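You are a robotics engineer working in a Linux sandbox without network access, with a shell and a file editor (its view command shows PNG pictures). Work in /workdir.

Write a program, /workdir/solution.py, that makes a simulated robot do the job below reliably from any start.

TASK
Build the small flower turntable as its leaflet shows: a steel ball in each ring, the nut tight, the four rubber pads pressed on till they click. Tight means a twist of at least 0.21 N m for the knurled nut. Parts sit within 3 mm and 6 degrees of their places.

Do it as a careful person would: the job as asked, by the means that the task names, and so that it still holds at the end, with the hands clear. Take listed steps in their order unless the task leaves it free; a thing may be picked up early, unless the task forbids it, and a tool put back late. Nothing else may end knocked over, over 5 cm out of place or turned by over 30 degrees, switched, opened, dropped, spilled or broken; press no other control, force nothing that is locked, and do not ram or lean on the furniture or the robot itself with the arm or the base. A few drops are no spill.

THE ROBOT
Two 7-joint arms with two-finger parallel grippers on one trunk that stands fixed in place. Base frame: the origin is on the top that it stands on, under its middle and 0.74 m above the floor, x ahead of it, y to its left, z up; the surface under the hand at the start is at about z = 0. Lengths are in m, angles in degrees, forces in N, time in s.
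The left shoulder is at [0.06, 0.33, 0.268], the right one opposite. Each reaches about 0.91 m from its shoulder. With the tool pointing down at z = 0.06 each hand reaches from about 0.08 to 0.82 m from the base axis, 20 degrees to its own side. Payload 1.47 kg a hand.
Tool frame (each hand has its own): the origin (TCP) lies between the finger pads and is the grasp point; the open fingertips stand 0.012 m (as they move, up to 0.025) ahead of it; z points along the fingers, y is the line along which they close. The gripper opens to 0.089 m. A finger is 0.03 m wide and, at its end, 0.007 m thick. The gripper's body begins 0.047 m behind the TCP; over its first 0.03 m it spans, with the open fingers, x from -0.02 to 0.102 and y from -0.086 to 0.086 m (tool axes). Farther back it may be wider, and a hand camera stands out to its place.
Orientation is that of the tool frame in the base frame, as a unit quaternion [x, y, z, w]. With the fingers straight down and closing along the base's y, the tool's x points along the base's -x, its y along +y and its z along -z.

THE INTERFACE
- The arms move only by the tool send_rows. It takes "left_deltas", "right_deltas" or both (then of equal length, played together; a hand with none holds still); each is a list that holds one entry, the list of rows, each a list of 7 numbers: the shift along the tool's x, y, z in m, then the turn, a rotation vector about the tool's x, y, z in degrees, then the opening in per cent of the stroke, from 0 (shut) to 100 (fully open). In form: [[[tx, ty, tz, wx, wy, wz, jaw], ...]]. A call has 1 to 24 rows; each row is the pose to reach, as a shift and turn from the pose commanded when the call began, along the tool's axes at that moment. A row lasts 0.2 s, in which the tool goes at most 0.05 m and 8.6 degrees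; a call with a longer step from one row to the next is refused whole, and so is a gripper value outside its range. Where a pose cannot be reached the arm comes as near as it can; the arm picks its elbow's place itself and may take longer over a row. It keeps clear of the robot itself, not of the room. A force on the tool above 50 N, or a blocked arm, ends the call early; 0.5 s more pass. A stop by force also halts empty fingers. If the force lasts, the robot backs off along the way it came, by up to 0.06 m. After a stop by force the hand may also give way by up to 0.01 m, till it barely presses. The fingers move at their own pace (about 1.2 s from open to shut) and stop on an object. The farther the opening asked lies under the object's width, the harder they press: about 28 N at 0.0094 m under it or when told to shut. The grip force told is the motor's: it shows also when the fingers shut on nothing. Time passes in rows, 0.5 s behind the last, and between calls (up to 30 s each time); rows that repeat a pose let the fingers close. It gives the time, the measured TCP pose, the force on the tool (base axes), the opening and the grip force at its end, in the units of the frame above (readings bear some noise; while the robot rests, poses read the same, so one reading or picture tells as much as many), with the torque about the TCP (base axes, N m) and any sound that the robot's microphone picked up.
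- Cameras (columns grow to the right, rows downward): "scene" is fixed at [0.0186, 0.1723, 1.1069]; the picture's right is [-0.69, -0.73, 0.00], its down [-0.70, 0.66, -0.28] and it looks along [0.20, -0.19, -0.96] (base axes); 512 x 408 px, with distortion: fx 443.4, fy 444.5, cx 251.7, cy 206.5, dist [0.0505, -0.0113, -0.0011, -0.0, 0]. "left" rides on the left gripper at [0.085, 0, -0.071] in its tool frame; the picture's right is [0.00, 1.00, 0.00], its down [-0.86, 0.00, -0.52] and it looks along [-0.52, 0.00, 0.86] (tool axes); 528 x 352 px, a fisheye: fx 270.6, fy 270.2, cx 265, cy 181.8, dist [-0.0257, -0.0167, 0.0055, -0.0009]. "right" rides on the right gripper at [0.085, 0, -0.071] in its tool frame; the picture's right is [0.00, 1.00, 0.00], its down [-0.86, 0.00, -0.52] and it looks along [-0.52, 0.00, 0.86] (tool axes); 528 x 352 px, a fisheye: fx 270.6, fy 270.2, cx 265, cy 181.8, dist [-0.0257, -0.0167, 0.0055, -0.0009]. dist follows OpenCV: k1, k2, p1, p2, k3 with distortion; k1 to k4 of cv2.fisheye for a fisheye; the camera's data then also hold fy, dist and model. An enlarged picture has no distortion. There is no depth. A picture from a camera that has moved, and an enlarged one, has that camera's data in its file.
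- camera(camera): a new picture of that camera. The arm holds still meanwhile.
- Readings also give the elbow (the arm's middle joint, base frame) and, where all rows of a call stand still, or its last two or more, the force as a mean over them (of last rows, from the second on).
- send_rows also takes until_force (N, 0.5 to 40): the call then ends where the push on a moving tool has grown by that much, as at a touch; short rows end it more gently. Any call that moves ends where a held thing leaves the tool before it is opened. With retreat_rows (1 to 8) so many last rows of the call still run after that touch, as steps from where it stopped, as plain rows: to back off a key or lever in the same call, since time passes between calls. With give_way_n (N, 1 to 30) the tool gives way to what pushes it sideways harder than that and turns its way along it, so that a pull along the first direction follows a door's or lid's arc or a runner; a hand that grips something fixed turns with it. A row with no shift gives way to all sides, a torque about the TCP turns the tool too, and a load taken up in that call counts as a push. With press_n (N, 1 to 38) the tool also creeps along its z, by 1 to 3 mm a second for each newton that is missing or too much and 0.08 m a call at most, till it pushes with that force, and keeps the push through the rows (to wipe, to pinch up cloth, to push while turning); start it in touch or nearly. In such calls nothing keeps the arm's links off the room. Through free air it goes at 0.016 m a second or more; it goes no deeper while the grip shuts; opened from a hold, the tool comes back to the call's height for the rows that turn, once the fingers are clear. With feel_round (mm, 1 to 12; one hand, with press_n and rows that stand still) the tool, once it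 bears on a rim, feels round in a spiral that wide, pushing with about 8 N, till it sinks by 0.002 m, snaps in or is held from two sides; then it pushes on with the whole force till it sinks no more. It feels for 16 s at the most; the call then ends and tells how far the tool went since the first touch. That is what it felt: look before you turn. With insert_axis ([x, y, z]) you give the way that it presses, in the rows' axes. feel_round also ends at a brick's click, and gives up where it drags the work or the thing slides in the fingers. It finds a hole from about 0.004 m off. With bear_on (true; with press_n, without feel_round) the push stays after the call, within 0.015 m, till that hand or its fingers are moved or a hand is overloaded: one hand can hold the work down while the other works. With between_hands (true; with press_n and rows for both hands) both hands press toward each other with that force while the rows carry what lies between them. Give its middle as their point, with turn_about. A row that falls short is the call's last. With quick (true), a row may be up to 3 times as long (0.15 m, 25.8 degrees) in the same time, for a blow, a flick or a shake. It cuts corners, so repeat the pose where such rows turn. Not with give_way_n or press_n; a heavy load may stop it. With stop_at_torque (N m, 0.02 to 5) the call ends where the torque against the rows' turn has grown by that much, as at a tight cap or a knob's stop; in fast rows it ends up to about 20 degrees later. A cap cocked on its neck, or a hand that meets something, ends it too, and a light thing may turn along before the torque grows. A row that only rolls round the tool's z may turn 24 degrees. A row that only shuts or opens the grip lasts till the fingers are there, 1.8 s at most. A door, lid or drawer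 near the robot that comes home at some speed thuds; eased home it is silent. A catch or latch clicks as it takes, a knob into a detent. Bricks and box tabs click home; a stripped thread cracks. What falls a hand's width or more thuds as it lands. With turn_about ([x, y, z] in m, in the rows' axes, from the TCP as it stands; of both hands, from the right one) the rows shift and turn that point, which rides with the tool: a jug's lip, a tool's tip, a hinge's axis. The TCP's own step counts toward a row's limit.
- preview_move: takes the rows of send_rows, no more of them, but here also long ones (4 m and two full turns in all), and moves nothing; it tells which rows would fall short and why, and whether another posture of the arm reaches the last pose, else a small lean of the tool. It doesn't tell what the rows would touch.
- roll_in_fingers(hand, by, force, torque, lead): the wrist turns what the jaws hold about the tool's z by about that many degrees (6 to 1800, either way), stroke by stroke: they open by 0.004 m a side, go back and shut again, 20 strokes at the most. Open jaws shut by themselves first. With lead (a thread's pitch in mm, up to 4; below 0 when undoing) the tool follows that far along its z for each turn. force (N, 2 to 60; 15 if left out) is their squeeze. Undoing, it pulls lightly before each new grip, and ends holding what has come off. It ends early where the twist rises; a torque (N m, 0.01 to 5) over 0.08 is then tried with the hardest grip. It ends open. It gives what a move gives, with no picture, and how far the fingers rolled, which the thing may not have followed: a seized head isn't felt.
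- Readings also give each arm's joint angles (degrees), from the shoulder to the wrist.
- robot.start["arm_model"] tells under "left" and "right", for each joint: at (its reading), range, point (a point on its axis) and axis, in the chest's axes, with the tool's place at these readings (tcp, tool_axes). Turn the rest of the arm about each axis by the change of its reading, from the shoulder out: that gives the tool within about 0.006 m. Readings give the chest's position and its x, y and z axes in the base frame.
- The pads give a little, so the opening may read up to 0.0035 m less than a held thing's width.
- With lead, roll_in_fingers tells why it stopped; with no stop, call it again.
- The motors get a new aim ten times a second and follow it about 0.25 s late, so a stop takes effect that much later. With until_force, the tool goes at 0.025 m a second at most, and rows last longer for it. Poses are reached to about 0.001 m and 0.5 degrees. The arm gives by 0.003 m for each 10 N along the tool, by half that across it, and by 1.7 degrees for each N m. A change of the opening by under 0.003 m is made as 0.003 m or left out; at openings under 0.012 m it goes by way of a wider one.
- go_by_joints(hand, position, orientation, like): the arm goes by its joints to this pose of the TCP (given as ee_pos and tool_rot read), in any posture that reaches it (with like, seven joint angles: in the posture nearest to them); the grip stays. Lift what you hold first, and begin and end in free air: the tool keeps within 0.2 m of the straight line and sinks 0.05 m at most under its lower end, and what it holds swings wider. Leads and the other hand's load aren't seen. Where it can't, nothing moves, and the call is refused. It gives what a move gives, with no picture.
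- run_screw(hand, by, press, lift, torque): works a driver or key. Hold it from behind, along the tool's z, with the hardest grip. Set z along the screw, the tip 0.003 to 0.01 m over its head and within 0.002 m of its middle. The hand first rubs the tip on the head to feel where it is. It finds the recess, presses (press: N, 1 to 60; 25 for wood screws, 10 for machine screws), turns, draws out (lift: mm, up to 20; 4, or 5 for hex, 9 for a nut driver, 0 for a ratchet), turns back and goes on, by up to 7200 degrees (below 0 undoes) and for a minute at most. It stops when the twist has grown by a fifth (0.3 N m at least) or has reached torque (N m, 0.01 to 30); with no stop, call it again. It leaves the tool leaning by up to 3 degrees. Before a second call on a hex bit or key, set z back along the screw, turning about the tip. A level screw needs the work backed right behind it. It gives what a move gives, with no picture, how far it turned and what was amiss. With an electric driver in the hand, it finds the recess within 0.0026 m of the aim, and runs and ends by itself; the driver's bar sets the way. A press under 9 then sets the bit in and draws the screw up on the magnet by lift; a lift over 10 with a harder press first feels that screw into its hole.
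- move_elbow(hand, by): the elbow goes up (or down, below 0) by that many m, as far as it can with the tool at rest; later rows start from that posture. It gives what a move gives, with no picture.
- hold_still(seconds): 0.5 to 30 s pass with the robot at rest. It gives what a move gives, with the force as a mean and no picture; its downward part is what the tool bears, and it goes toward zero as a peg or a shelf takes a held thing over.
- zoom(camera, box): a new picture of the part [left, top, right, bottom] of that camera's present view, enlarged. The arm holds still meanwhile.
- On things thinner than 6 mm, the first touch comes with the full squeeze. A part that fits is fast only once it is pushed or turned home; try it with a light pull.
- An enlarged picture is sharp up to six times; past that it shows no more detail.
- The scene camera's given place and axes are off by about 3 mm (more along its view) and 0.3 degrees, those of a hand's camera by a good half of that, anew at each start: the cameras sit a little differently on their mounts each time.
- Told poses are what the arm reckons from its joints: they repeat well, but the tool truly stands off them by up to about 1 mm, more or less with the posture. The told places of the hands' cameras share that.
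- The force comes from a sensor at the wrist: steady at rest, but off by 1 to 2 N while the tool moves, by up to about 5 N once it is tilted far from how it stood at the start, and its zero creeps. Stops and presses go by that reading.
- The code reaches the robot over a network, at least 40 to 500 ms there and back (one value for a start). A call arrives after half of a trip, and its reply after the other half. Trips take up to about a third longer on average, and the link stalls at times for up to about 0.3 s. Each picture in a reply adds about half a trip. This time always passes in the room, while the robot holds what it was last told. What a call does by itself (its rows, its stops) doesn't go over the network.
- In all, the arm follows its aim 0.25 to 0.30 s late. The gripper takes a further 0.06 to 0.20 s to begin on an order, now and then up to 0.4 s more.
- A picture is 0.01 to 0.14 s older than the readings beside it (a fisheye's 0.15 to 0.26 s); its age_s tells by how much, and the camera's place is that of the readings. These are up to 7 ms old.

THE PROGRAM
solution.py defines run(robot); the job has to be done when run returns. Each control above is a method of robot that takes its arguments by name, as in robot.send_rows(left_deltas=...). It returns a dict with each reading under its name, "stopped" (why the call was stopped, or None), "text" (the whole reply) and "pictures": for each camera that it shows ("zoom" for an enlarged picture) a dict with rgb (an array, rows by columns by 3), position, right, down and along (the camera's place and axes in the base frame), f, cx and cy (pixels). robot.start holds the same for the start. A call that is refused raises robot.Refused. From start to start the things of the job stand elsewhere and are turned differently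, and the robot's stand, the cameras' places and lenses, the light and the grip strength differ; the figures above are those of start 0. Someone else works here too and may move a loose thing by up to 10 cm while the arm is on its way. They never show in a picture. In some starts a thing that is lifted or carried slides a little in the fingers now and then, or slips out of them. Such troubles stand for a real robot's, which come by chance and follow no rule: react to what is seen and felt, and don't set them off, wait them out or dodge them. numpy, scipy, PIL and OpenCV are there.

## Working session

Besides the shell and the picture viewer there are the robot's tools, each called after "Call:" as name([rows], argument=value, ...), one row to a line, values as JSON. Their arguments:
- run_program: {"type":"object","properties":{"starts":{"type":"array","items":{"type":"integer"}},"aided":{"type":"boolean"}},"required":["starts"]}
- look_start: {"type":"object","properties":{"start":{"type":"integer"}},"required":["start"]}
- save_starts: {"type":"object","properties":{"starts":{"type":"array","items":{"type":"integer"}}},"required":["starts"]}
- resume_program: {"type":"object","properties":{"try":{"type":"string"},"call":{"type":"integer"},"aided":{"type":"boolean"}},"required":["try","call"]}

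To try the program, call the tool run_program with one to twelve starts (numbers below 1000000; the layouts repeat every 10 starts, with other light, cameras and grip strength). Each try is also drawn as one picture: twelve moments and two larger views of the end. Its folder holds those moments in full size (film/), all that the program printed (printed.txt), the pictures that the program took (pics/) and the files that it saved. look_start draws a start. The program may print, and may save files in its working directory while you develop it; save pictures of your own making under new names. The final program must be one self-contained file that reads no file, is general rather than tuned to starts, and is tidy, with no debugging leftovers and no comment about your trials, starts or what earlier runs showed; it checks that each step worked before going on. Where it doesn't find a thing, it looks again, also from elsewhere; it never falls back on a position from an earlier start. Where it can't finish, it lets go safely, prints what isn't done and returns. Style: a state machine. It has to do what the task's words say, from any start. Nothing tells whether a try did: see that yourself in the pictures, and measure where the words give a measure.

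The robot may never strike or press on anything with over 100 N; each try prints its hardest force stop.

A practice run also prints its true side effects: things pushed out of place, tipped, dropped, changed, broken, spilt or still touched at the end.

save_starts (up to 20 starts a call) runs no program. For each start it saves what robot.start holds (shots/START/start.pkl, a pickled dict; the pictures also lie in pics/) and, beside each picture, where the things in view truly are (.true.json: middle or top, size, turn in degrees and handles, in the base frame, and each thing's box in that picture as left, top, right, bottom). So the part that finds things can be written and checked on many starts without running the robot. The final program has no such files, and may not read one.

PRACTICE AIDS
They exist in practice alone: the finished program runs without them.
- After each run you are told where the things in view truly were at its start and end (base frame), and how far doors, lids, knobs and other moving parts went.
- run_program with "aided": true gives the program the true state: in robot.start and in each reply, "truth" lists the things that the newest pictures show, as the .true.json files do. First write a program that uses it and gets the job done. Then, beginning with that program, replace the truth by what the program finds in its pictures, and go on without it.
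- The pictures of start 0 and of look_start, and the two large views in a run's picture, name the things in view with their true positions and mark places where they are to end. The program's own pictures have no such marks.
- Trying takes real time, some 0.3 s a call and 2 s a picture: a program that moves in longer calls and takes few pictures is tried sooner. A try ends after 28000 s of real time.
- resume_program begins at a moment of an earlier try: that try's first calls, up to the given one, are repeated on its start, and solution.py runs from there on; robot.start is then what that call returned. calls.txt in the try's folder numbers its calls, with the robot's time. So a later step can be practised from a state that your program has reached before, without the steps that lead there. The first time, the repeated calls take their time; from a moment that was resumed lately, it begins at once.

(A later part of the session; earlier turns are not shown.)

```bash
cd /workdir; wc -l src/*.py; cat src/60_job.py
```

```text
  106 src/10_geometry.py
  162 src/20_shapes.py
  210 src/30_vision.py
  123 src/40_terrain.py
  286 src/50_arm.py
  903 src/60_job.py
 1790 total
# ---------------------------------------------------------------- telling parts in pictures

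FLAT = vec(0.01, 0.01, 0.0002, 0, 0, 10)
GOOD_FIT = 0.55
SURE_FIT = {BALL: 0.5, PAD: 0.74}
BALL_GLINT = 0.28


def leaning(pose):
    return 3 < pose.tilt < 45


def lying(pose):
    return 45 <= pose.tilt < 135


def better(found, other, lead):
    return other if other.score > found.score + lead else found


def variants(shape, pose, span=360, step=3.0):
    """The pose turned on the spot through span degrees, or till the shape looks the same again."""
    period, axis, step = (180, UP, 11.0) if lying(pose) else (shape.period, pose.R[:, 2], step)
    span, middle = min(span, period), shape.middle(pose)
    turns = [turn(*axis * angle) for angle in np.arange(-span / 2, span / 2 + 0.1, step)]
    return [Pose(middle + R @ (pose.p - middle), R @ pose.R) for R in turns]


def resting_ways(shape, place, yaws=(0,)):
    """The poses in which the shape may have come to rest at the place: upright, or fallen over towards the yaws."""
    return [Pose(place)] + [shape.resting(place, turn(z=yaw) @ turn(y=90)) for yaw in yaws if shape in (BUSH, PAD)]


def locate(shape, pose, picture, reach, span=360, freedom=LEVEL):
    """Finds the shape within reach of pose."""
    cell = 0.0007 if shape.small else 0.002
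    best = Fit(pose, 0.0)
    for rough in match(shape, variants(shape, pose, span), [picture], reach, cell, 3) + [best]:
        found = fit(shape, rough.pose, [picture], freedom, max(0.002, 1.5 * cell))
        if found.score > best.score and (shape is not BALL or glint(picture, found.pose) > BALL_GLINT):
            best = found
        if best.score > 0.7:
            break
    return best


def locate_leaning(shape, place, picture):
    """Finds a large flat part that has one edge on the table near the place and leans on something."""
    fits = []
    for tilt in (14, 28):
        ways = [shape.resting(place, turn(*polar(tilt, angle))) for angle in range(0, 360, 30)]
        poses = [pose for way in ways for pose in variants(shape, way, step=5.0)]
        fits += [fit(shape, rough.pose, [picture], ANY_WAY, 0.008) for rough in match(shape, poses, [picture], 0.024, 0.002, 2)]
    return max(fits, key=lambda found: found.score)


def identify(shape, pose, picture, reach):
    """Locates a loose thing, which may lean or have fallen over; a pad may have either end up or ahead."""
    def either_end(found):
        flipped = Pose(2 * shape.middle(found.pose) - found.pose.p, found.pose.R @ turn(y=180))
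        return better(found, fit(shape, flipped, [picture], window=0.001), 0.02) if shape is PAD else found

    found = either_end(locate(shape, pose, picture, reach, 24))
    if shape in (BUSH, PAD) and found.score < 0.85:
        place = vec(*shape.middle(pose)[:2], shape.foot(pose))
        for way in resting_ways(shape, place, (0, 45, 90, 135)):
            found = better(found, either_end(locate(shape, way, picture, reach, 44)), 0.03)
    if shape is not BALL and found.score < 0.8:
        found = better(found, fit(shape, found.pose, [picture], ANY_WAY, min(0.008, shape.radius / 4)), 0.15)
    if shape in (CAGE, DISC) and found.score < 0.7:
        found = better(found, locate_leaning(shape, pose.p * (1, 1, 0), picture), 0.1)
    if found.pose.tilt < 3:
        found.pose.R = turn(z=found.pose.yaw)
    rise = shape.foot(found.pose) - shape.foot(pose)
    if not (leaning(pose) or leaning(found.pose)) and (shape.small or abs(rise) < 0.003):
        found.pose.p[2] -= rise
    return found


def glint(picture, pose):
    """How far small bright spots stand out within the outline of a ball at this pose: a polished ball mirrors the lamps."""
    middle = BALL.middle(pose)
    steps = 0.0005 * np.arange(-20, 21)
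    grid = np.stack(np.meshgrid(steps, steps, 0.0), -1)[:, :, 0]
    pixels = picture.project(middle + grid @ swing(UP, unit(picture.camera.p - middle)).T)
    light = np.log(picture.sample(pixels, 0.0003 * picture.pixels_per_metre(middle)).mean(-1) + 8)
    spots = cv2.morphologyEx(light, cv2.MORPH_TOPHAT, cv2.getStructuringElement(cv2.MORPH_ELLIPSE, (13, 13)))
    return np.quantile(spots[norm(grid) < 0.005], 0.97)


def held_at(shape, expected, picture):
    """The pose of a part that hangs upright in the fingers; it may have slid down in them."""
    found = fit(shape, expected, [picture], vec(0.002, 0.002, 0.0003, 0.5, 0.5, 2))
    if found.score < 0.75:
        for slide in (0.002, 0.004, 0.006, 0.008):
            other = fit(shape, expected.shifted(-UP * slide), [picture], vec(0.0005, 0.0005, 0.002, 0.5, 0.5, 2))
            found = other if other.score > max(found.score + 0.1, 0.6) else found
    if found.score < 0.4 or norm((found.pose.p - expected.p)[:2]) > 0.003:
        raise Trouble(f"the {shape.name} has shifted in the fingers")
    return found.pose


def sits_at(shape, pose, picture, doubt=False):
    """Whether the part is seen at this pose. In doubt, a ball may be perched on a rim; the nut may be high on its thread."""
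    if shape is BALL:
        return glint(picture, pose) > BALL_GLINT and not (doubt and norm(locate(BALL, pose, picture, 0.014).pose.p - pose.p) > 0.005)
    for lift in np.arange(0, 0.013 if shape is NUT else 0.001, 0.003):
        found = fit(shape, pose.shifted(UP * lift), [picture], vec(0.001, 0.001, 0.0005, 0, 0, 2), 0.0015)
        if found.score > 0.5 and norm(found.pose.p - pose.p - UP * lift) < 0.003:
            return True
    return False


# ---------------------------------------------------------------- the job

@dataclass(eq=False)
class Thing:
    shape: Shape
    pose: Pose
    holder: "Thing" = None                          # the block, for a ball in one of its pockets
    tried: list = field(default_factory=list)       # tool axes of the grips tried on it so far


@dataclass
class Handling:
    count: int
    width: float        # between the fingers
    play: float         # how much wider the fingers open round it
    tip: float          # the fingertips' height over its foot
    rim: float          # its foot's height where it meets the spindle, bush, ring or peg
    seat: float         # its foot's height when it is home


PARTS = {
    BUSH: Handling(1, 0.018, 0.014, 0.012, SPINDLE_TOP, BASE_TOP),
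    CAGE: Handling(1, 0.034, 0.008, SPOKE_TOP, 0.049, BASE_TOP),
    BALL: Handling(8, 0.016, 0.012, 0.0036, 0.029, BASE_TOP),
    DISC: Handling(1, 0.036, 0.016, 0.002, 0.049, 0.036),
    WASHER: Handling(1, 0.028, 0.012, 0.001, SPINDLE_TOP, 0.049),
    NUT: Handling(1, 0.030, 0.012, 0.001, SPINDLE_TOP, 0.057),
    PAD: Handling(4, 0.024, 0.012, 0.008, PEG_TOP, DISC_TOP),
}


@dataclass
class Sliding:
    holds: np.ndarray   # where the fingertips may take the thing
    width: float        # between the fingers there
    play: float
    needs: list         # the points of it that the hands have to get at
    space: float        # how far these should be from posts and walls
    limit: float        # how far it may be slid in all


SLIDING = {
    BASE: Sliding(vec((0, 0, 0.051)), 0.008, 0.036, [ORIGIN], 0.14, 0.12),
    CAGE: Sliding(RINGS + UP * 0.003, 0.024, 0.010, [ORIGIN], 0.11, 0.12),
    DISC: Sliding(PEGS + UP * 0.014, 0.008, 0.020, [ORIGIN], 0.11, 0.12),
    TRAY: Sliding(vec((0, -0.07, 0.004), (0, 0.07, 0.004)), 0.080, 0.009, POCKETS, 0.05, 0.04),
}
PIN_TIP = Shape("pin", "plain", 0.004, 0.0, solids=[([(0.004, -0.005), (0.004, -0.0011), (0.0029, 0)], ORIGIN)])
THREAD_START = 0.064
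THREAD_PITCH_MM = 1.25
TIGHTENING_TORQUE = 0.3
HOVER = 0.06
TIPPED_BACK = tool_axes(0, -56)
MOST_TRIES = 10
MOST_STEPS = 120


def tilt_tipped_back(shape, held_axes):
    """The tilt that is left to a held part when the hand tips back as far as it can. A bush stands on either end."""
    tilt = Pose(ORIGIN, TIPPED_BACK @ held_axes).tilt
    return min(tilt, 180 - tilt) if shape is BUSH else tilt


class State(Enum):
    SURVEY = auto()
    CALIBRATE = auto()
    INSPECT = auto()
    SEARCH = auto()
    APPROACH = auto()
    PICK = auto()
    SLIDE = auto()
    NUDGE = auto()
    MOUNT = auto()
    TIGHTEN = auto()
    PRESS = auto()
    SET_DOWN = auto()
    RECOVER = auto()
    FINISHED = auto()


class Job:
    def __init__(self, robot):
        self.arms = [Arm(robot, "right"), Arm(robot, "left")]
        self.arm = None                             # the one at work; the other is parked
        self.room = Room()
        self.base = None
        self.levels = {}                            # the table's height there, as each arm reckons it
        self.turns = {CAGE: 0.0, DISC: 0.0}
        self.loose = []
        self.mounted = {shape: set() for shape in PARTS}
        self.nut_tight = False
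        self.clicked = set()                        # the pegs whose pads are pressed home
        self.kind = BUSH                            # the kind of part being worked on
        self.part, self.grip = None, None
        self.last_seen = {}                         # by shape: where one that has gone missing was last
        self.slid = dict.fromkeys(SLIDING, 0.0)
        self.failed = None                          # the state in which the latest mishap came
        self.best = 0                               # the most parts that have been on so far
        self.tries, self.steps = 0, 0               # mishaps and states gone through since then

    # ---- what is known

    @property
    def centre(self):
        return self.base.pose.p

    def seat(self, shape, index=0):
        offset = ORIGIN
        if shape is BALL:
            offset = turn(z=self.turns[CAGE]) @ RINGS[index]
        if shape is PAD:
            offset = turn(z=self.turns[DISC]) @ PEGS[index]
        return Pose(self.centre + offset + UP * PARTS[shape].seat, turn(z=self.turns.get(shape, 0)))

    def top(self):
        """The shape by which the turntable is known from above, and its pose."""
        return (DISC_FACE, self.seat(DISC)) if self.mounted[DISC] else (BASE, self.base.pose)

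    def stack(self):
        return [Thing(shape, self.seat(shape, index)) for shape in PARTS for index in self.mounted[shape]]

    def terrain(self, without=None):
        things = [self.base] + self.stack() * (without is not self.base) + self.loose
        return Terrain([thing for thing in things if not without or without not in (thing, thing.holder)], self.room)

    def relocate(self, thing, pose):
        change = pose @ thing.pose.inv()
        for other in self.loose + [self.base]:
            if thing in (other, other.holder):
                other.pose = change @ other.pose

    def forget(self, thing):
        self.loose = [other for other in self.loose if thing not in (other, other.holder)]

    def lose(self, thing):
        self.forget(thing)
        self.last_seen[thing.shape] = thing.pose.p

    def add(self, shape, pose):
        thing = Thing(shape, pose)
        self.loose.append(thing)
        if shape is TRAY and len(self.mounted[BALL]) < len(RINGS):
            self.loose += [Thing(BALL, pose @ Pose(pocket), thing) for pocket in POCKETS]

    def space(self, thing, shift=ORIGIN):
        """By how much the thing has more room for the arms than it needs."""
        how = SLIDING[thing.shape]
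        return self.room.leeway(thing.pose.at_height(0.22) @ how.needs + shift, *(arm.other_shoulder for arm in self.arms)) - how.space

    def may_slide(self, thing):
        return thing.shape in SLIDING and self.space(thing) < 0 and self.slid[thing.shape] < SLIDING[thing.shape].limit - 0.01

    def disc_astray(self):
        """Whether the disc is due but isn't known to lie clear of the turntable, which it may then hide."""
        return self.kind is DISC and not self.mounted[DISC] and not any(
            thing.shape is DISC and norm((thing.pose.p - self.centre)[:2]) > BASE.radius + DISC.radius - 0.005
            for thing in self.loose)

    def undone(self):
        left = [f"{shape.name} ({how.count - len(self.mounted[shape])} to go)"
                for shape, how in PARTS.items() if len(self.mounted[shape]) < how.count]
        return left + ["tightening the nut"] * (not self.nut_tight) + ["pressing the pads home"] * (len(self.clicked) < len(PEGS))

    # ---- getting about

    def withdraw(self, arm):
        """Takes the hand up into the free air before the robot, where it may go by joints."""
        if arm.pose.p[2] < 0.32:
            point = vec(0.33, -0.22 * arm.joints.sense, 0.40)
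            spin = np.clip(arm.joints.spin(arm.pose), -160, 160)
            try:
                arm.travel(Pose(point, tool_axes(arm.joints.azimuth(point) - 180 - spin)), self.terrain())
            except Trouble:
                arm.rise(0.34 - arm.pose.p[2])

    def park(self, arm):
        self.withdraw(arm)
        arm.jump(Pose(vec(0.30, -0.33 * arm.joints.sense, 0.52), tool_axes(-90 * arm.joints.sense)))

    def take(self, arm):
        if self.arm not in (None, arm):
            self.park(self.arm)
        self.arm = arm

    def go(self, pose):
        self.arm.travel(pose, self.terrain())

    def cheapest(self, options, opening, terrain, give=0.0, also=HOVER):
        """Of options (price, arm, pose, ...), the cheapest that has room and is in reach, also so much higher."""
        def rolling(arm, pose):
            spin = arm.joints.spin(pose)
            return 2 * ramp(abs(spin), 140, 170) + abs(spin - arm.joints.spin(arm.pose)) / 200

        queue = sorted((price + rolling(arm, pose), False, index) for index, (price, arm, pose, *_) in enumerate(options))
        while queue and queue[0][0] < np.inf:
            price, whole, index = heapq.heappop(queue)
            arm, pose = options[index][1:3]
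            if not whole:
                heapq.heappush(queue, (price + terrain.crowding(pose, opening, arm.other_shoulder, give), True, index))
            elif arm.joints.reaches(pose) and arm.joints.reaches(pose.shifted(UP * also)):
                return options[index][1:]
        raise Trouble("there is no room or reach for the hand")

    def detour(self, arm, point):
        """A price for using this arm at this point."""
        return 3 * (arm is not self.arm) + 60 * max(0.0, arm.joints.sense * point[1] - 0.06)

    def hover(self, point, arms, lean=0.0, anchor=ORIGIN, also=0.0):
        """Brings the anchor, a point in the tool frame, to the point, with any of the arms and any yaw."""
        turned = [tool_axes(yaw, lean) for yaw in range(0, 360, 15)]
        options = [(self.detour(arm, point), arm, Pose(point - R @ anchor, R)) for arm in arms for R in turned]
        arm, pose = self.cheapest(options, STROKE, self.terrain(), also=also)
        self.take(arm)
        self.go(pose)

    # ---- looking for things

    def overlook(self, spot):
        """Brings a camera high over the spot, or as near to that as there is room."""
< truncated lines 341-623 >
...n part.tried if norm(turn_vector(R @ earlier.T)) < 25)
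            options += [(price + 2500 * lift + self.detour(arm, grip.p), arm, grip.shifted(UP * lift))
                        for arm in self.arms for lift in lifts
                        if abs(along) < 0.0125 and (not (offset or lift) or uncovered + lift < highest)]
        return self.cheapest(options, how.width + how.play, self.terrain(part), 0.001)

    def ground_below(self, part, ends):
        """How far the fingers' ends, beside the part, are over something even that shows its height; else None."""
        if part.shape is CAGE:
            return (part.pose.inv() @ ends)[:, 2].min() - SPOKE_TOP
        terrain = self.terrain(part)
        drops = [terrain.clearance(ends + polar(0.002, angle)) for angle in range(0, 360, 90)]
        even = np.ptp(drops) < 0.0005 and ends[:, 2].min() - drops[0] > part.shape.foot(part.pose) - 0.002
        return drops[0] if even and not leaning(part.pose) else None

    def pick(self):
        """Grips the part and lifts it. Where they can, the fingers first feel its height."""
        arm, part, grip = self.arm, self.part, self.grip
        shape, how = part.shape, PARTS[part.shape]
        axis = part.pose.R[:, 2] if leaning(part.pose) else UP
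        ends = grip @ finger_ends(arm.opening)
        tips, drop = (ends @ axis).min(), self.ground_below(part, ends)
        arm.settle(grip.shifted(axis * ((shape.points(part.pose) @ axis).max() + 0.004 - tips)))
        depth = (arm.aim.p - grip.p) @ axis
        if drop is None:
            down, error = not arm.advance(-axis * depth) or (arm.pose.p - grip.p) @ axis < 0.002, ORIGIN
        else:
            down = arm.advance(-axis * (depth + drop + 0.004))
            error = axis * (((arm.pose @ finger_ends(arm.gap)) @ axis).min() - tips + drop)
        if not down or norm(error) > 0.003:
            raise Trouble(f"the fingers didn't get down beside the {shape.name}")
        if shape is not CAGE:       # its hub is so low that the fingertips stay down on the spokes
            arm.move(grip.shifted(error))
        arm.close_on(shape, how.width)
        held = arm.pose.inv() @ part.pose.shifted(error)
        if shape is BALL:
            held = Pose(BALL.middle(held) + UP * BALL.radius, FINGERS_DOWN)
        held.p[1] = 0.0
        plain = grip.tilt > 178 and norm(held.p - UP * (fingertip(how.width) + how.tip)) < 0.002
        afresh = part.pose.tilt > 3 or self.disc_astray() or (shape is NUT and not plain)
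        self.forget(part)
        arm.load, arm.load_width = Thing(shape, held), how.width
        arm.rise(0.016)
        return State.SET_DOWN if afresh else State.MOUNT

    def slide(self):
        """Slides a large thing that stands too near a post or a wall out to where the hands can get at it."""
        thing, how = self.part, SLIDING[self.part.shape]
        outline = thing.pose @ thing.shape.edges(UP)[0]
        others = self.terrain(thing)
        outline = outline[others.under(outline, 0.008) == 0]
        shifts = [polar(length, angle) for angle in range(0, 360, 15)
                  for length in np.arange(0.01, how.limit - self.slid[thing.shape] + 0.001, 0.01)]
        free = [shift for shift in shifts if not any(others.under(outline + shift * share, 0.008).any() for share in np.arange(1, 0, -0.15))]
        shift = max(free + [ORIGIN], key=lambda shift: min(self.space(thing, shift), 0.01) - 0.2 * norm(shift))
        options = []
        for hold, yaw, lean in itertools.product(thing.pose @ how.holds, range(0, 360, 15), (0, 8)):
            grip = Pose(hold.copy(), tool_axes(thing.pose.yaw + yaw, lean))
            grip.p += grip.R @ vec(0, 0, -fingertip(how.width))
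            grip.p[2] += hold[2] - lowest_finger(grip, how.width)
            ahead = unit(shift) @ (hold - thing.pose.p)
            options += [(lean / 2 - 100 * ahead + self.detour(arm, hold), arm, grip) for arm in self.arms]
        self.slid[thing.shape] += 0.003
        arm, grip = self.cheapest(options, how.width + how.play, self.terrain(), 0.001)
        self.take(arm)
        arm.opening = how.width + how.play
        grip = self.line_up(thing, grip)
        if grip:
            arm.settle(grip.shifted(UP * 0.025))
            if arm.lower(grip.p[2]) and arm.pose.p[2] > grip.p[2] + 0.003:
                raise Trouble(f"the fingers didn't get down beside the {thing.shape.name}")
            arm.close_on(thing.shape, how.width)
            arm.advance(shift + UP * 0.001, 25.0)
            shift = (arm.pose.p - grip.p) * (1, 1, 0)
            self.slid[thing.shape] += norm(shift)
            self.relocate(thing, thing.pose.shifted(shift))
            arm.set_fingers(how.width + how.play)
            arm.rise(0.05)
        return State.CALIBRATE if thing is self.base else State.APPROACH

    def nudge(self):
        """Pushes a small part that leaves no room for a grip out into the open, with the shut fingertips."""
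        part, shape = self.part, self.part.shape
        middle, ground = shape.middle(part.pose), shape.foot(part.pose)
        terrain, others, tips = self.terrain(), self.terrain(part), finger_ends(0.0)
        self.lose(part)
        self.tries += 1
        options = []
        for angle, length, aside in itertools.product(range(0, 360, 15), (0.03, 0.06), (0, -0.005, 0.005, -0.01, 0.01)):
            shift = polar(length + 0.015, angle)
            place = middle + polar(length, angle)
            if abs(others.under(place, 0.012) - ground) > 0.004:
                continue
            behind = middle + polar(0.03, angle + 180) + polar(aside, angle + 90)
            price = 400 * abs(aside) + 20 * length + sum(4 for margin in (0.02, 0.03) if others.under(place, margin) > ground + 0.004)
            for yaw in (angle - 90, angle + 90):
                start = Pose(vec(*behind[:2], ground + 0.003 + fingertip(0.0)), tool_axes(yaw))
                if all(others.clearance(start @ tips + shift * share, 0.002) > 0 for share in np.linspace(0, 1, 6)):
                    options += [(price + self.detour(arm, middle), arm, start, shift) for arm in self.arms]
        arm, start, shift = self.cheapest(options, 0.0, terrain)
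        self.loose.append(part)
        self.take(arm)
        arm.opening = 0.0
        start = self.line_up(part, start)
        if start:
            if arm.lower(start.p[2]) and arm.pose.p[2] > start.p[2] + 0.003:
                raise Trouble(f"the fingers didn't get down beside the {shape.name}")
            arm.advance(shift, 5.0)
            self.forget(part)
            self.last_seen[shape] = arm.pose.p
            arm.rise(0.05)
        return State.APPROACH

    def mount(self):
        """Carries the part over its place, lines the two up by a close picture and lowers it home."""
        arm, load = self.arm, self.arm.load
        shape, how = load.shape, PARTS[load.shape]
        options = [(0.0, arm, Pose(self.seat(shape, index).p, turn(z=angle)) @ load.pose.inv(), index)
                   for index in set(range(how.count)) - self.mounted[shape]
                   for angle in self.turns[CAGE] + np.arange(0, 360, 45 if shape is DISC else 15)]
        _, home, index = self.cheapest(options, how.width + 0.008, self.terrain(), 0.008)
        seat = self.seat(shape, index)

        def with_foot_at(height):
            return home.shifted(UP * (height - how.seat))

        wide_bore = shape in (CAGE, DISC)
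        over = with_foot_at(SPINDLE_TOP + 0.01 if wide_bore else how.rim + (0.013 if shape is BALL else 0.03))
        self.go(over)
        arm.settle(over)
        if wide_bore and arm.lower(with_foot_at(how.rim + 0.003).p[2]):
            if arm.pose.p[2] > with_foot_at(how.rim + 0.012).p[2]:
                raise Trouble(f"the {shape.name} doesn't go over the spindle")
            arm.rise(0.003)
        tip = seat.p + UP * ((SPINDLE_TOP if wide_bore else how.rim) - how.seat)
        expected = arm.pose @ load.pose
        picture = arm.look((tip + shape.middle(expected)) / 2, 0.04 if shape is BALL else 0.03)
        if shape is not BALL:
            load.pose = arm.pose.inv() @ held_at(shape, expected, picture)
        mark, mark_pose = (CAGE, self.seat(CAGE)) if shape is BALL else (PIN_TIP, Pose(tip))
        freedom = vec(0.001, 0.001, 0, 0, 0, 2 * (shape is BALL))
        found = fit(mark, mark_pose, [picture], freedom, 0.002)
        if found.score < 0.7:
            found = better(found, fit(mark, mark_pose, [picture], 2 * freedom, 0.004), 0.1)
        if found.score < 0.4:
            raise Trouble(f"the {mark.name} isn't under the {shape.name}")
        home = home.shifted((found.pose @ mark_pose.inv() @ seat).p - (home @ load.pose).p)
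        arm.settle(with_foot_at(how.rim + 0.003))
        self.insert(with_foot_at(THREAD_START) if shape is NUT else home)
        if wide_bore:
            self.turns[shape] = (arm.pose @ load.pose).yaw
        self.mounted[shape].add(index)
        arm.load = None
        if shape is NUT:
            return State.TIGHTEN
        arm.set_fingers(how.width + 0.008)
        arm.rise(0.04)
        return State.INSPECT

    def insert(self, home):
        arm = self.arm
        reached = home.p[2] + {BALL: 0.009, PAD: 0.004}.get(arm.load.shape, 0.0025)
        arm.lower(home.p[2] - 0.003, 4.0)
        for spiral in (2, 3, 5):
            if arm.pose.p[2] > reached:
                arm.send([arm.aim] * 2, press_n=8, feel_round=spiral)
        if arm.pose.p[2] > reached:
            raise Trouble(f"the {arm.load.shape.name} doesn't go home")

    def press(self):
        """Presses a pad that sits on its peg home with the shut fingertips."""
        arm, index = self.arm, min(self.mounted[PAD] - self.clicked)
        top = self.seat(PAD, index).p + UP * PAD.height
        arm.opening = 0.0
        self.hover(top + UP * 0.015, [arm], anchor=UP * fingertip(0.0))
        if not arm.lower(top[2] + fingertip(0.0) - 0.004):
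            raise Trouble("the pad wasn't felt on its peg")
        arm.heard = ""
        for force in (22.0, 34.0):
            if "snap" not in arm.heard:
                arm.lower(arm.pose.p[2] - 0.018, force)
        if "snap" not in arm.heard and arm.pose.p[2] - fingertip(arm.gap) > top[2] + 0.0006:
            raise Trouble("the pad doesn't click")
        self.clicked.add(index)
        arm.rise(0.03)
        arm.opening = 0.04
        return State.INSPECT

    def tighten(self):
        """Rolls the nut down till the twist is reached; if it was let go, it is first felt for and taken again."""
        arm, how = self.arm, PARTS[NUT]
        if arm.opening > how.width:
            arm.opening = 0.016
            tips = UP * fingertip(arm.opening)
            self.hover(self.centre + UP * (SPINDLE_TOP + NUT.height + 0.008), [arm], anchor=tips)
            if not arm.lower(self.centre[2] + SPINDLE_TOP + tips[2] - 0.003):
                raise Trouble("the nut wasn't felt on the spindle")
            grip = arm.pose.shifted(UP * (fingertip(how.width) + how.tip - NUT.height) - tips)
            arm.rise(0.003)
            arm.set_fingers(how.width + how.play)
            arm.move(grip, 0.005)
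        arm.opening = how.width + how.play
        for _ in range(4):
            arm.read(arm.call("roll_in_fingers", hand=arm.side, by=1080, force=15,
                              torque=TIGHTENING_TORQUE, lead=THREAD_PITCH_MM))
            if arm.stopped:
                break
        down = arm.pose.p[2] - fingertip(how.width) - how.tip < self.seat(NUT).p[2] + 0.004
        self.nut_tight = down and "torque asked for" in arm.stopped
        if not self.nut_tight:
            raise Trouble("the nut didn't get tight")
        arm.rise(0.04)
        return State.INSPECT

    def set_down(self):
        """Puts the held part on a free spot of the table, as upright as the grip allows, to be taken afresh."""
        arm, load = self.arm, self.arm.load
        shape, how = load.shape, PARTS[load.shape]
        tool, tilt = swing(load.pose.R[:, 2], UP), 0.0
        if Pose(ORIGIN, tool).tilt < 135:
            tool, tilt = TIPPED_BACK, tilt_tipped_back(shape, load.pose.R)
        if tilt > 30 and lying(arm.pose @ load.pose):
            tool = arm.pose.R
        terrain = self.terrain()
        spots = vec(*itertools.product(np.arange(0.18, 0.56, 0.02), np.arange(-0.42, 0.43, 0.02), (0.0,)))
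        free = list(spots[terrain.under(spots, max(0.024, shape.radius + 0.012)) == 0])
        free.sort(key=lambda spot: norm(spot - arm.pose.p) + 0.3 * (self.room.leeway(spot[None]) < 0.15)
                  + (tilt > 30 and terrain.under(spot, 0.11) > 0.024))
        options = [(rank / 30, arm, shape.resting(spot, turn(z=angle) @ tool @ load.pose.R) @ load.pose.inv(), spot)
                   for rank, spot in enumerate(free[:120:3]) for angle in range(0, 360, 20)]
        _, pose, spot = self.cheapest(options, how.width + how.play, terrain, 0.004)
        self.go(pose.shifted(UP * 0.02))
        arm.lower(pose.p[2] - 0.008)
        arm.load = None
        self.add(shape, Pose(spot, turn(z=(pose @ load.pose).yaw)))
        arm.set_fingers(how.width + how.play)
        arm.rise(0.05)
        return State.INSPECT

    def let_go(self):
        """Lowers the held part onto whatever is under it."""
        arm = self.arm
        arm.load = None
        arm.lower(0.0)
        arm.set_fingers(arm.gap + 0.012)
        arm.rise(0.1)

    def recover(self):
        """Gets the hand clear after a mishap and has another look."""
        self.tries += 1
        arm = self.arm
        if arm and arm.load:
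            if self.failed is not State.SET_DOWN:
                arm.rise(max(0.01, SPINDLE_TOP + 0.015 - arm.load.shape.foot(arm.pose @ arm.load.pose)))
                return State.SET_DOWN
            self.let_go()
        if arm and arm.pose.p[2] < 0.2:
            self.last_seen[self.kind] = arm.pose.p
        if arm and arm.pose.p[2] < 0.13:
            arm.set_fingers(max(arm.opening, arm.gap + 0.008))
            arm.rise(0.14 - arm.pose.p[2])
        if self.tries > MOST_TRIES:
            return State.FINISHED
        return State.SURVEY if self.base is None or self.tries % 3 == 0 else State.CALIBRATE

    def leave(self):
        """Puts down what is still held and takes the hands away."""
        if self.arm and self.arm.load:
            self.let_go()
        self.take(None)

    def run(self):
        state = State.SURVEY
        while state is not State.FINISHED and self.steps < MOST_STEPS:
            self.steps += 1
            try:
                state = getattr(self, state.name.lower())()
            except Trouble as trouble:
                print(f"{state.name}: {trouble}.")
                self.failed, state = state, State.RECOVER
        try:
            self.leave()
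        except Trouble as trouble:
            print(f"While leaving: {trouble}.")
        print("Not done: " + ", ".join(self.undone()) + "." if self.undone() else "The turntable is built.")


def run(robot):
    Job(robot).run()
```

```bash
cd /workdir; sed -n 338,626p src/60_job.py
```

```text
        arm, pose = self.cheapest(options, STROKE, self.terrain(), also=0.0)
        self.take(arm)
        self.withdraw(arm)
        arm.jump(pose)
        if arm.opening < STROKE:
            arm.set_fingers(STROKE)

    def sweep(self, shape, near, levels):
        """Looks for the shape from above, first round near and then all over the table."""
        grid = [vec(x, y, 0) for x in (0.08, 0.3, 0.52) for y in np.linspace(*self.room.walls, 11)[1::2]]
        for spot in [vec(*near[:2], 0)] + sorted(grid, key=lambda spot: norm(spot - near)):
            with suppress(Trouble):
                self.overlook(spot + polar(0.05 * bool(self.tries > 1), 40 * self.tries))
                if pose := self.pick_out(shape, spot, levels):
                    return pose
        self.tries += 2
        raise Trouble(f"the {shape.name} is nowhere to be seen")

    def pick_out(self, shape, spot, levels):
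        """The pose of one more thing of this shape that rests near the spot on one of the levels, if there is one."""
        picture = self.arm.look(spot, 0.15 + shape.radius)
        terrain, walls = self.terrain(), Terrain([], self.room)
        taken = [(thing.shape.middle(thing.pose), thing.shape.radius) for thing in self.loose + self.stack() if thing.shape.small]
        taken.append((self.centre + UP * SPINDLE_TOP, 0.008))
        if shape is PAD:
            taken += [(self.seat(DISC) @ slot, 0.02) for slot in SLOTS]     # a dark slot looks like a lying pad

        def is_free(middle, level):
            sight = unit(middle - picture.camera.p)
            return (all(norm(np.cross(sight, other - middle)) > radius + 0.002 for other, radius in taken)
                    and abs(terrain.under(middle) - level) < 0.005
                    and walls.under(middle) < 0.005 and self.room.leeway(middle[None]) > 0)

        def examine(pose):
            return identify(shape, pose, self.arm.look(shape.middle(pose), shape.radius + 0.02), 0.006)

        cell = 0.0007 if shape is BALL else 0.0012 if shape.small else 0.003
        guesses = [(guess, level) for level in levels for way in resting_ways(shape, spot + UP * level)
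                   for guess in match(shape, variants(shape, way, step=5.0), [picture], 0.15, cell, 25 if shape.small else 2)]
        sure, doubtful = SURE_FIT.get(shape, 0.62), []
        for guess, level in sorted(guesses, key=lambda entry: -entry[0].score):
            middle = shape.middle(guess.pose)
            if guess.score > 0.2 and (not shape.small or is_free(middle, level)):
                found = examine(guess.pose)
                if found.score > sure:
                    return found.pose
                doubtful += [found] * (found.score > sure - 0.15)
                taken.append((middle, 0.002))
        for found in sorted(doubtful, key=lambda found: -found.score)[:2]:
            self.hover(shape.middle(found.pose) + UP * 0.1, [self.arm])
            found = examine(found.pose)
            if found.score > sure:
                return found.pose
        return None

    def find_turntable(self):
        shape, pose = self.top()
        self.centre[:2] = self.sweep(shape, self.centre, [pose.p[2]]).p[:2]
        raise Trouble("the turntable has been moved")

    def look_at(self, thing):
        """Corrects a thing's place by a close picture, or forgets the thing if it has gone."""
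        shape, pose = self.top() if thing is self.base else (thing.shape, thing.pose)
        picture = self.arm.look(shape.middle(pose), shape.radius + 0.018)
        found = identify(shape, pose, picture, 0.014)
        if found.score < (0.45 if thing is self.base else GOOD_FIT):
            if thing is self.base:
                self.find_turntable()
            print(f"The {shape.name} isn't where it was; looking for it.")
            self.lose(thing)
            self.tries += 1
            return False
        self.relocate(thing, Pose(thing.pose.p + found.pose.p - pose.p) if thing is self.base else found.pose)
        for ball in [other for other in self.loose if other.holder is thing]:
            if picture.sees(BALL.points(ball.pose)).all() and not sits_at(BALL, ball.pose, picture):
                self.loose.remove(ball)
        return True

    def line_up(self, thing, grip):
        """Goes over a grip and looks at the thing. Returns the corrected grip, or None if much has changed."""
        before = thing.pose
        thing.tried.append(grip.R)
        self.go(grip.shifted(UP * HOVER))
        if not self.look_at(thing.holder or thing) or thing not in self.loose + [self.base]:
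            return None
        change = thing.pose @ before.inv()
        if norm(change @ grip.p - grip.p) > 0.008 or norm(turn_vector(change.R)) > 6:
            thing.tried.pop()
            return None
        return change @ grip

    # ---- states

    def survey(self):
        """Looks over the table from high up and maps the parts and the room."""
        self.take(None)
        for arm in sorted(self.arms, key=lambda arm: arm.joints.outreach(arm.angles), reverse=self.tries % 2):
            arm.set_fingers(STROKE)
            arm.tuck(0.42)
            self.park(arm)
        pictures = []
        for arm in self.arms:
            own = []
            for y, lean in ((0.0, -12), (0.17, -10), (0.32, -8)):
                R = tool_axes(-90 * arm.joints.sense, lean)
                arm.jump(Pose(vec(0.32 + 0.02 * (self.tries % 3), -y * arm.joints.sense, 0.44) - R @ CAMERA.p, R))
                own.append(arm.overview())
            arm.table = table_chroma(own)
            for picture in own:
                picture.table = arm.table
            pictures += own
            self.park(arm)

        def candidates(shape, z=0.0, cell=0.003, count=1):
            poses = variants(shape, Pose(vec(0.33, 0, z)), step=5.0)
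            return [found.pose for found in match(shape, poses, pictures, (0.29, 0.58), cell, count) if found.score > 0.2]

        turntable = candidates(DISC_FACE, PARTS[DISC].seat) if self.mounted[DISC] else candidates(BASE)
        if not turntable:
            raise Trouble("the base isn't in sight")
        self.base, self.loose = Thing(BASE, Pose(vec(*turntable[0].p[:2], 0))), []
        for shape in (CAGE, DISC, TRAY):
            for pose in candidates(shape) if not self.mounted.get(shape) else ():
                self.add(shape, pose)
        self.room = map_room(pictures, self.loose + [self.base])
        for arm, wall in zip(self.arms, self.room.walls):
            arm.joints.elbow_room = max(0.45, abs(wall) - 0.035)
        for shape in (NUT, BUSH, PAD, WASHER):
            terrain = self.terrain()
            clear = [pose for pose in candidates(shape, 0.0, 0.0015, 40) if terrain.under(pose.p, 0.012) < 0.005]
            for pose in clear[:PARTS[shape].count - len(self.mounted[shape])]:
                self.add(shape, pose)
        return State.CALIBRATE

    def calibrate(self):
        """Finds how a hand's camera truly sits: feels the base's height, then sees it from three sides."""
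        if self.may_slide(self.base):
            self.part = self.base
            return State.SLIDE
        arm = next((arm for arm in self.arms[::-1] if arm not in self.levels), None)
        if arm is None:
            return State.INSPECT

        def sight(radius):
            arm.call("hold_still", seconds=0.5)
            picture = arm.look(self.centre + UP * BASE_TOP, radius)
            found = locate(BASE, self.base.pose, picture, 0.02, freedom=ANY_WAY)
            if found.score < GOOD_FIT:
                self.find_turntable()
            return picture, found.pose.p

        self.hover(self.centre + UP * 0.17, [arm], also=-0.13)
        first, self.centre[:] = sight(0.11)
        feel = Pose(vec(*self.centre[:2], BASE_TOP + fingertip(0.04)), tool_axes(arm.pose.yaw))
        arm.opening = 0.04
        arm.move(feel.shifted(UP * 0.06))
        if not arm.lower(feel.p[2] - 0.005) or abs(arm.pose.p[2] - feel.p[2]) > 0.004:
            raise Trouble("the base's top wasn't felt at its height")
        level = self.centre[2] = arm.pose.p[2] - fingertip(arm.gap) - BASE_TOP
        arm.rise(0.07)
        arm.set_fingers(STROKE)
        pictures, terrain = [first], self.terrain()
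        for spin in (-115, 0, 115):
            pose = Pose(self.centre + UP * 0.115, tool_axes(arm.joints.azimuth(self.centre) - 180 - spin))
            if terrain.crowding(pose, STROKE, arm.other_shoulder) < 4:
                arm.jump(pose)
                pictures.append(sight(0.09)[0])
        found = fit(BASE, self.base.pose, pictures, vec(0.01, 0.01, 0, 0.3, 0.3, 0), 0.005,
                    mount_freedom=vec(0.002, 0.002, 0.003, 0.2, 0.2, 0.2))
        if found.score < 0.7:
            raise Trouble("the pictures of the base don't agree")
        arm.mount, self.levels[arm] = arm.mount @ found.mount, level
        return State.CALIBRATE

    def inspect(self):
        """Looks at the turntable from above and takes from the picture where it is and what is on it."""
        if self.disc_astray():
            return State.APPROACH
        self.hover(self.centre + UP * 0.16, [self.arm] if self.arm else self.arms)
        self.centre[2] = self.levels[self.arm]
        picture = self.arm.look(self.centre + UP * 0.035, 0.105)
        covered = bool(self.mounted[DISC])
        found = locate(*self.top(), picture, 0.012, freedom=FLAT)
        if found.score < 0.45:
            if covered and self.kind is DISC:
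                self.mounted[DISC].clear()
                raise Trouble("the disc isn't in its place")
            self.find_turntable()
        self.centre[:2] = found.pose.p[:2]
        if covered:
            self.turns[DISC] = found.pose.yaw
        elif self.kind in (CAGE, BALL, DISC):
            self.turns[CAGE] = locate(CAGE, self.seat(CAGE), picture, 0.004, freedom=FLAT).pose.yaw
        expected = len(self.mounted[self.kind])
        for shape in {self.kind, BALL if self.kind is DISC and not covered else self.kind}:
            self.mounted[shape] = {index for index in range(PARTS[shape].count)
                                   if sits_at(shape, self.seat(shape, index), picture, doubt=bool(self.tries))}
        if len(self.mounted[self.kind]) < expected:
            raise Trouble(f"a {self.kind.name} isn't in its place")
        progress = sum(map(len, self.mounted.values()))
        if progress > self.best:
            self.best, self.tries, self.steps = progress, 0, 0
        if self.mounted[NUT] and not self.nut_tight:
            return State.TIGHTEN
        self.clicked &= self.mounted[PAD]
        if self.mounted[PAD] - self.clicked:
            return State.PRESS
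        due = [shape for shape, how in PARTS.items() if len(self.mounted[shape]) < how.count]
        if not due:
            return State.FINISHED
        self.kind = due[0]
        return State.APPROACH

    def search(self):
        """Looks for a part that isn't where it was, or has fallen."""
        shape = self.kind
        if shape is BALL and not any(thing.shape is TRAY for thing in self.loose):
            shape = TRAY
        levels = [0.0]
        if shape.small:
            levels += [DISC_TOP] if self.mounted[DISC] else [DISC.height, BASE_TOP] + [BASE_TOP + CAGE.height] * (shape is BALL)
        elif shape is not TRAY:
            levels += [BASE_TOP, 2 * BASE_TOP]
        self.add(shape, self.sweep(shape, self.last_seen.pop(shape, self.centre), levels))
        return State.INSPECT if shape is DISC else State.APPROACH

    def approach(self):
        """Chooses the next part and a grip for it, and looks at it from right above that grip."""
        known = [thing for thing in self.loose if thing.shape is self.kind]
        missing = len(known) + len(self.mounted[self.kind]) < PARTS[self.kind].count
        if not known or missing and self.kind in self.last_seen:
            return State.SEARCH
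        part = min(known, key=lambda thing: (len(thing.tried), thing.holder is not None, self.room.leeway(thing.pose.p[None])))
        self.part = part.holder or part
        may_slide = self.may_slide(self.part)
        try:
            arm, grip = self.plan_grip(part)
        except Trouble:
            if may_slide:
                return State.SLIDE
            if self.part.shape.small and len(part.tried) < 3:
                return State.NUDGE
            self.lose(part)
            raise
        if may_slide and len(part.tried) > 1:
            return State.SLIDE
        if arm is not self.arm:
            self.take(arm)
            return State.INSPECT
        arm.opening = PARTS[self.kind].width + PARTS[self.kind].play
        self.part, self.grip = part, self.line_up(part, grip)
        return State.PICK if self.grip else State.APPROACH

    def plan_grip(self, part):
        """The best grip is a plain one from above; where room is short it may lean, be off centre or be high.

        For a part that has fallen over, the best grip is one in which the wrist can stand it up.
        """
        shape, how, pose = part.shape, PARTS[part.shape], part.pose
        foot, tip = shape.foot(pose), 0.001 if lying(pose) else how.tip
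        highest = shape.height * (0.45 if shape is BALL else 0.62)
        yaws, leans, offsets, lifts = range(0, 360, 10), (0, 6, 12, 18, 24), (0, -0.005, 0.005, -0.01, 0.01), (0, 0.003, 0.006)
        if lying(pose):
            yaws = bearing(pose.R[:, 2]) + np.arange(0, 360, 90 if shape is PAD else 180)
        elif not shape.small:
            yaws, leans, offsets = pose.yaw + np.arange(0, 360, 180 if shape is DISC else 15), (0,), (0,)
        options = []
        for yaw, lean, offset in itertools.product(yaws, leans, offsets):
            R = tool_axes(yaw, lean)
            along = offset + (-0.003 if lying(pose) else min(lean / 1500, 0.01))
            uncovered = tip + (0.015 - along) * np.tan(np.radians(lean))
            grip = Pose(shape.middle(pose) - R @ vec(along, 0, fingertip(how.width)), R)
            grip.p[2] += foot + tip - lowest_finger(grip, how.width)
            if leaning(pose):
                R = swing(UP, pose.R[:, 2]) @ R
                grip = Pose(pose @ (UP * tip) - R @ vec(offset, 0, fingertip(how.width)), R)
            price = (lean if pose.tilt < 45 else tilt_tipped_back(shape, R.T @ pose.R)) / 2 + 1500 * abs(offset)
            price += sum(3 for earlier in part.tried if norm(turn_vector(R @ earlier.T)) < 25)
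            options += [(price + 2500 * lift + self.detour(arm, grip.p), arm, grip.shifted(UP * lift))
                        for arm in self.arms for lift in lifts
                        if abs(along) < 0.0125 and (not (offset or lift) or uncovered + lift < highest)]
        return self.cheapest(options, how.width + how.play, self.terrain(part), 0.001)

    def ground_below(self, part, ends):
        """How far the fingers' ends, beside the part, are over something even that shows its height; else None."""
        if part.shape is CAGE:
            return (part.pose.inv() @ ends)[:, 2].min() - SPOKE_TOP
        terrain = self.terrain(part)
        drops = [terrain.clearance(ends + polar(0.002, angle)) for angle in range(0, 360, 90)]
```

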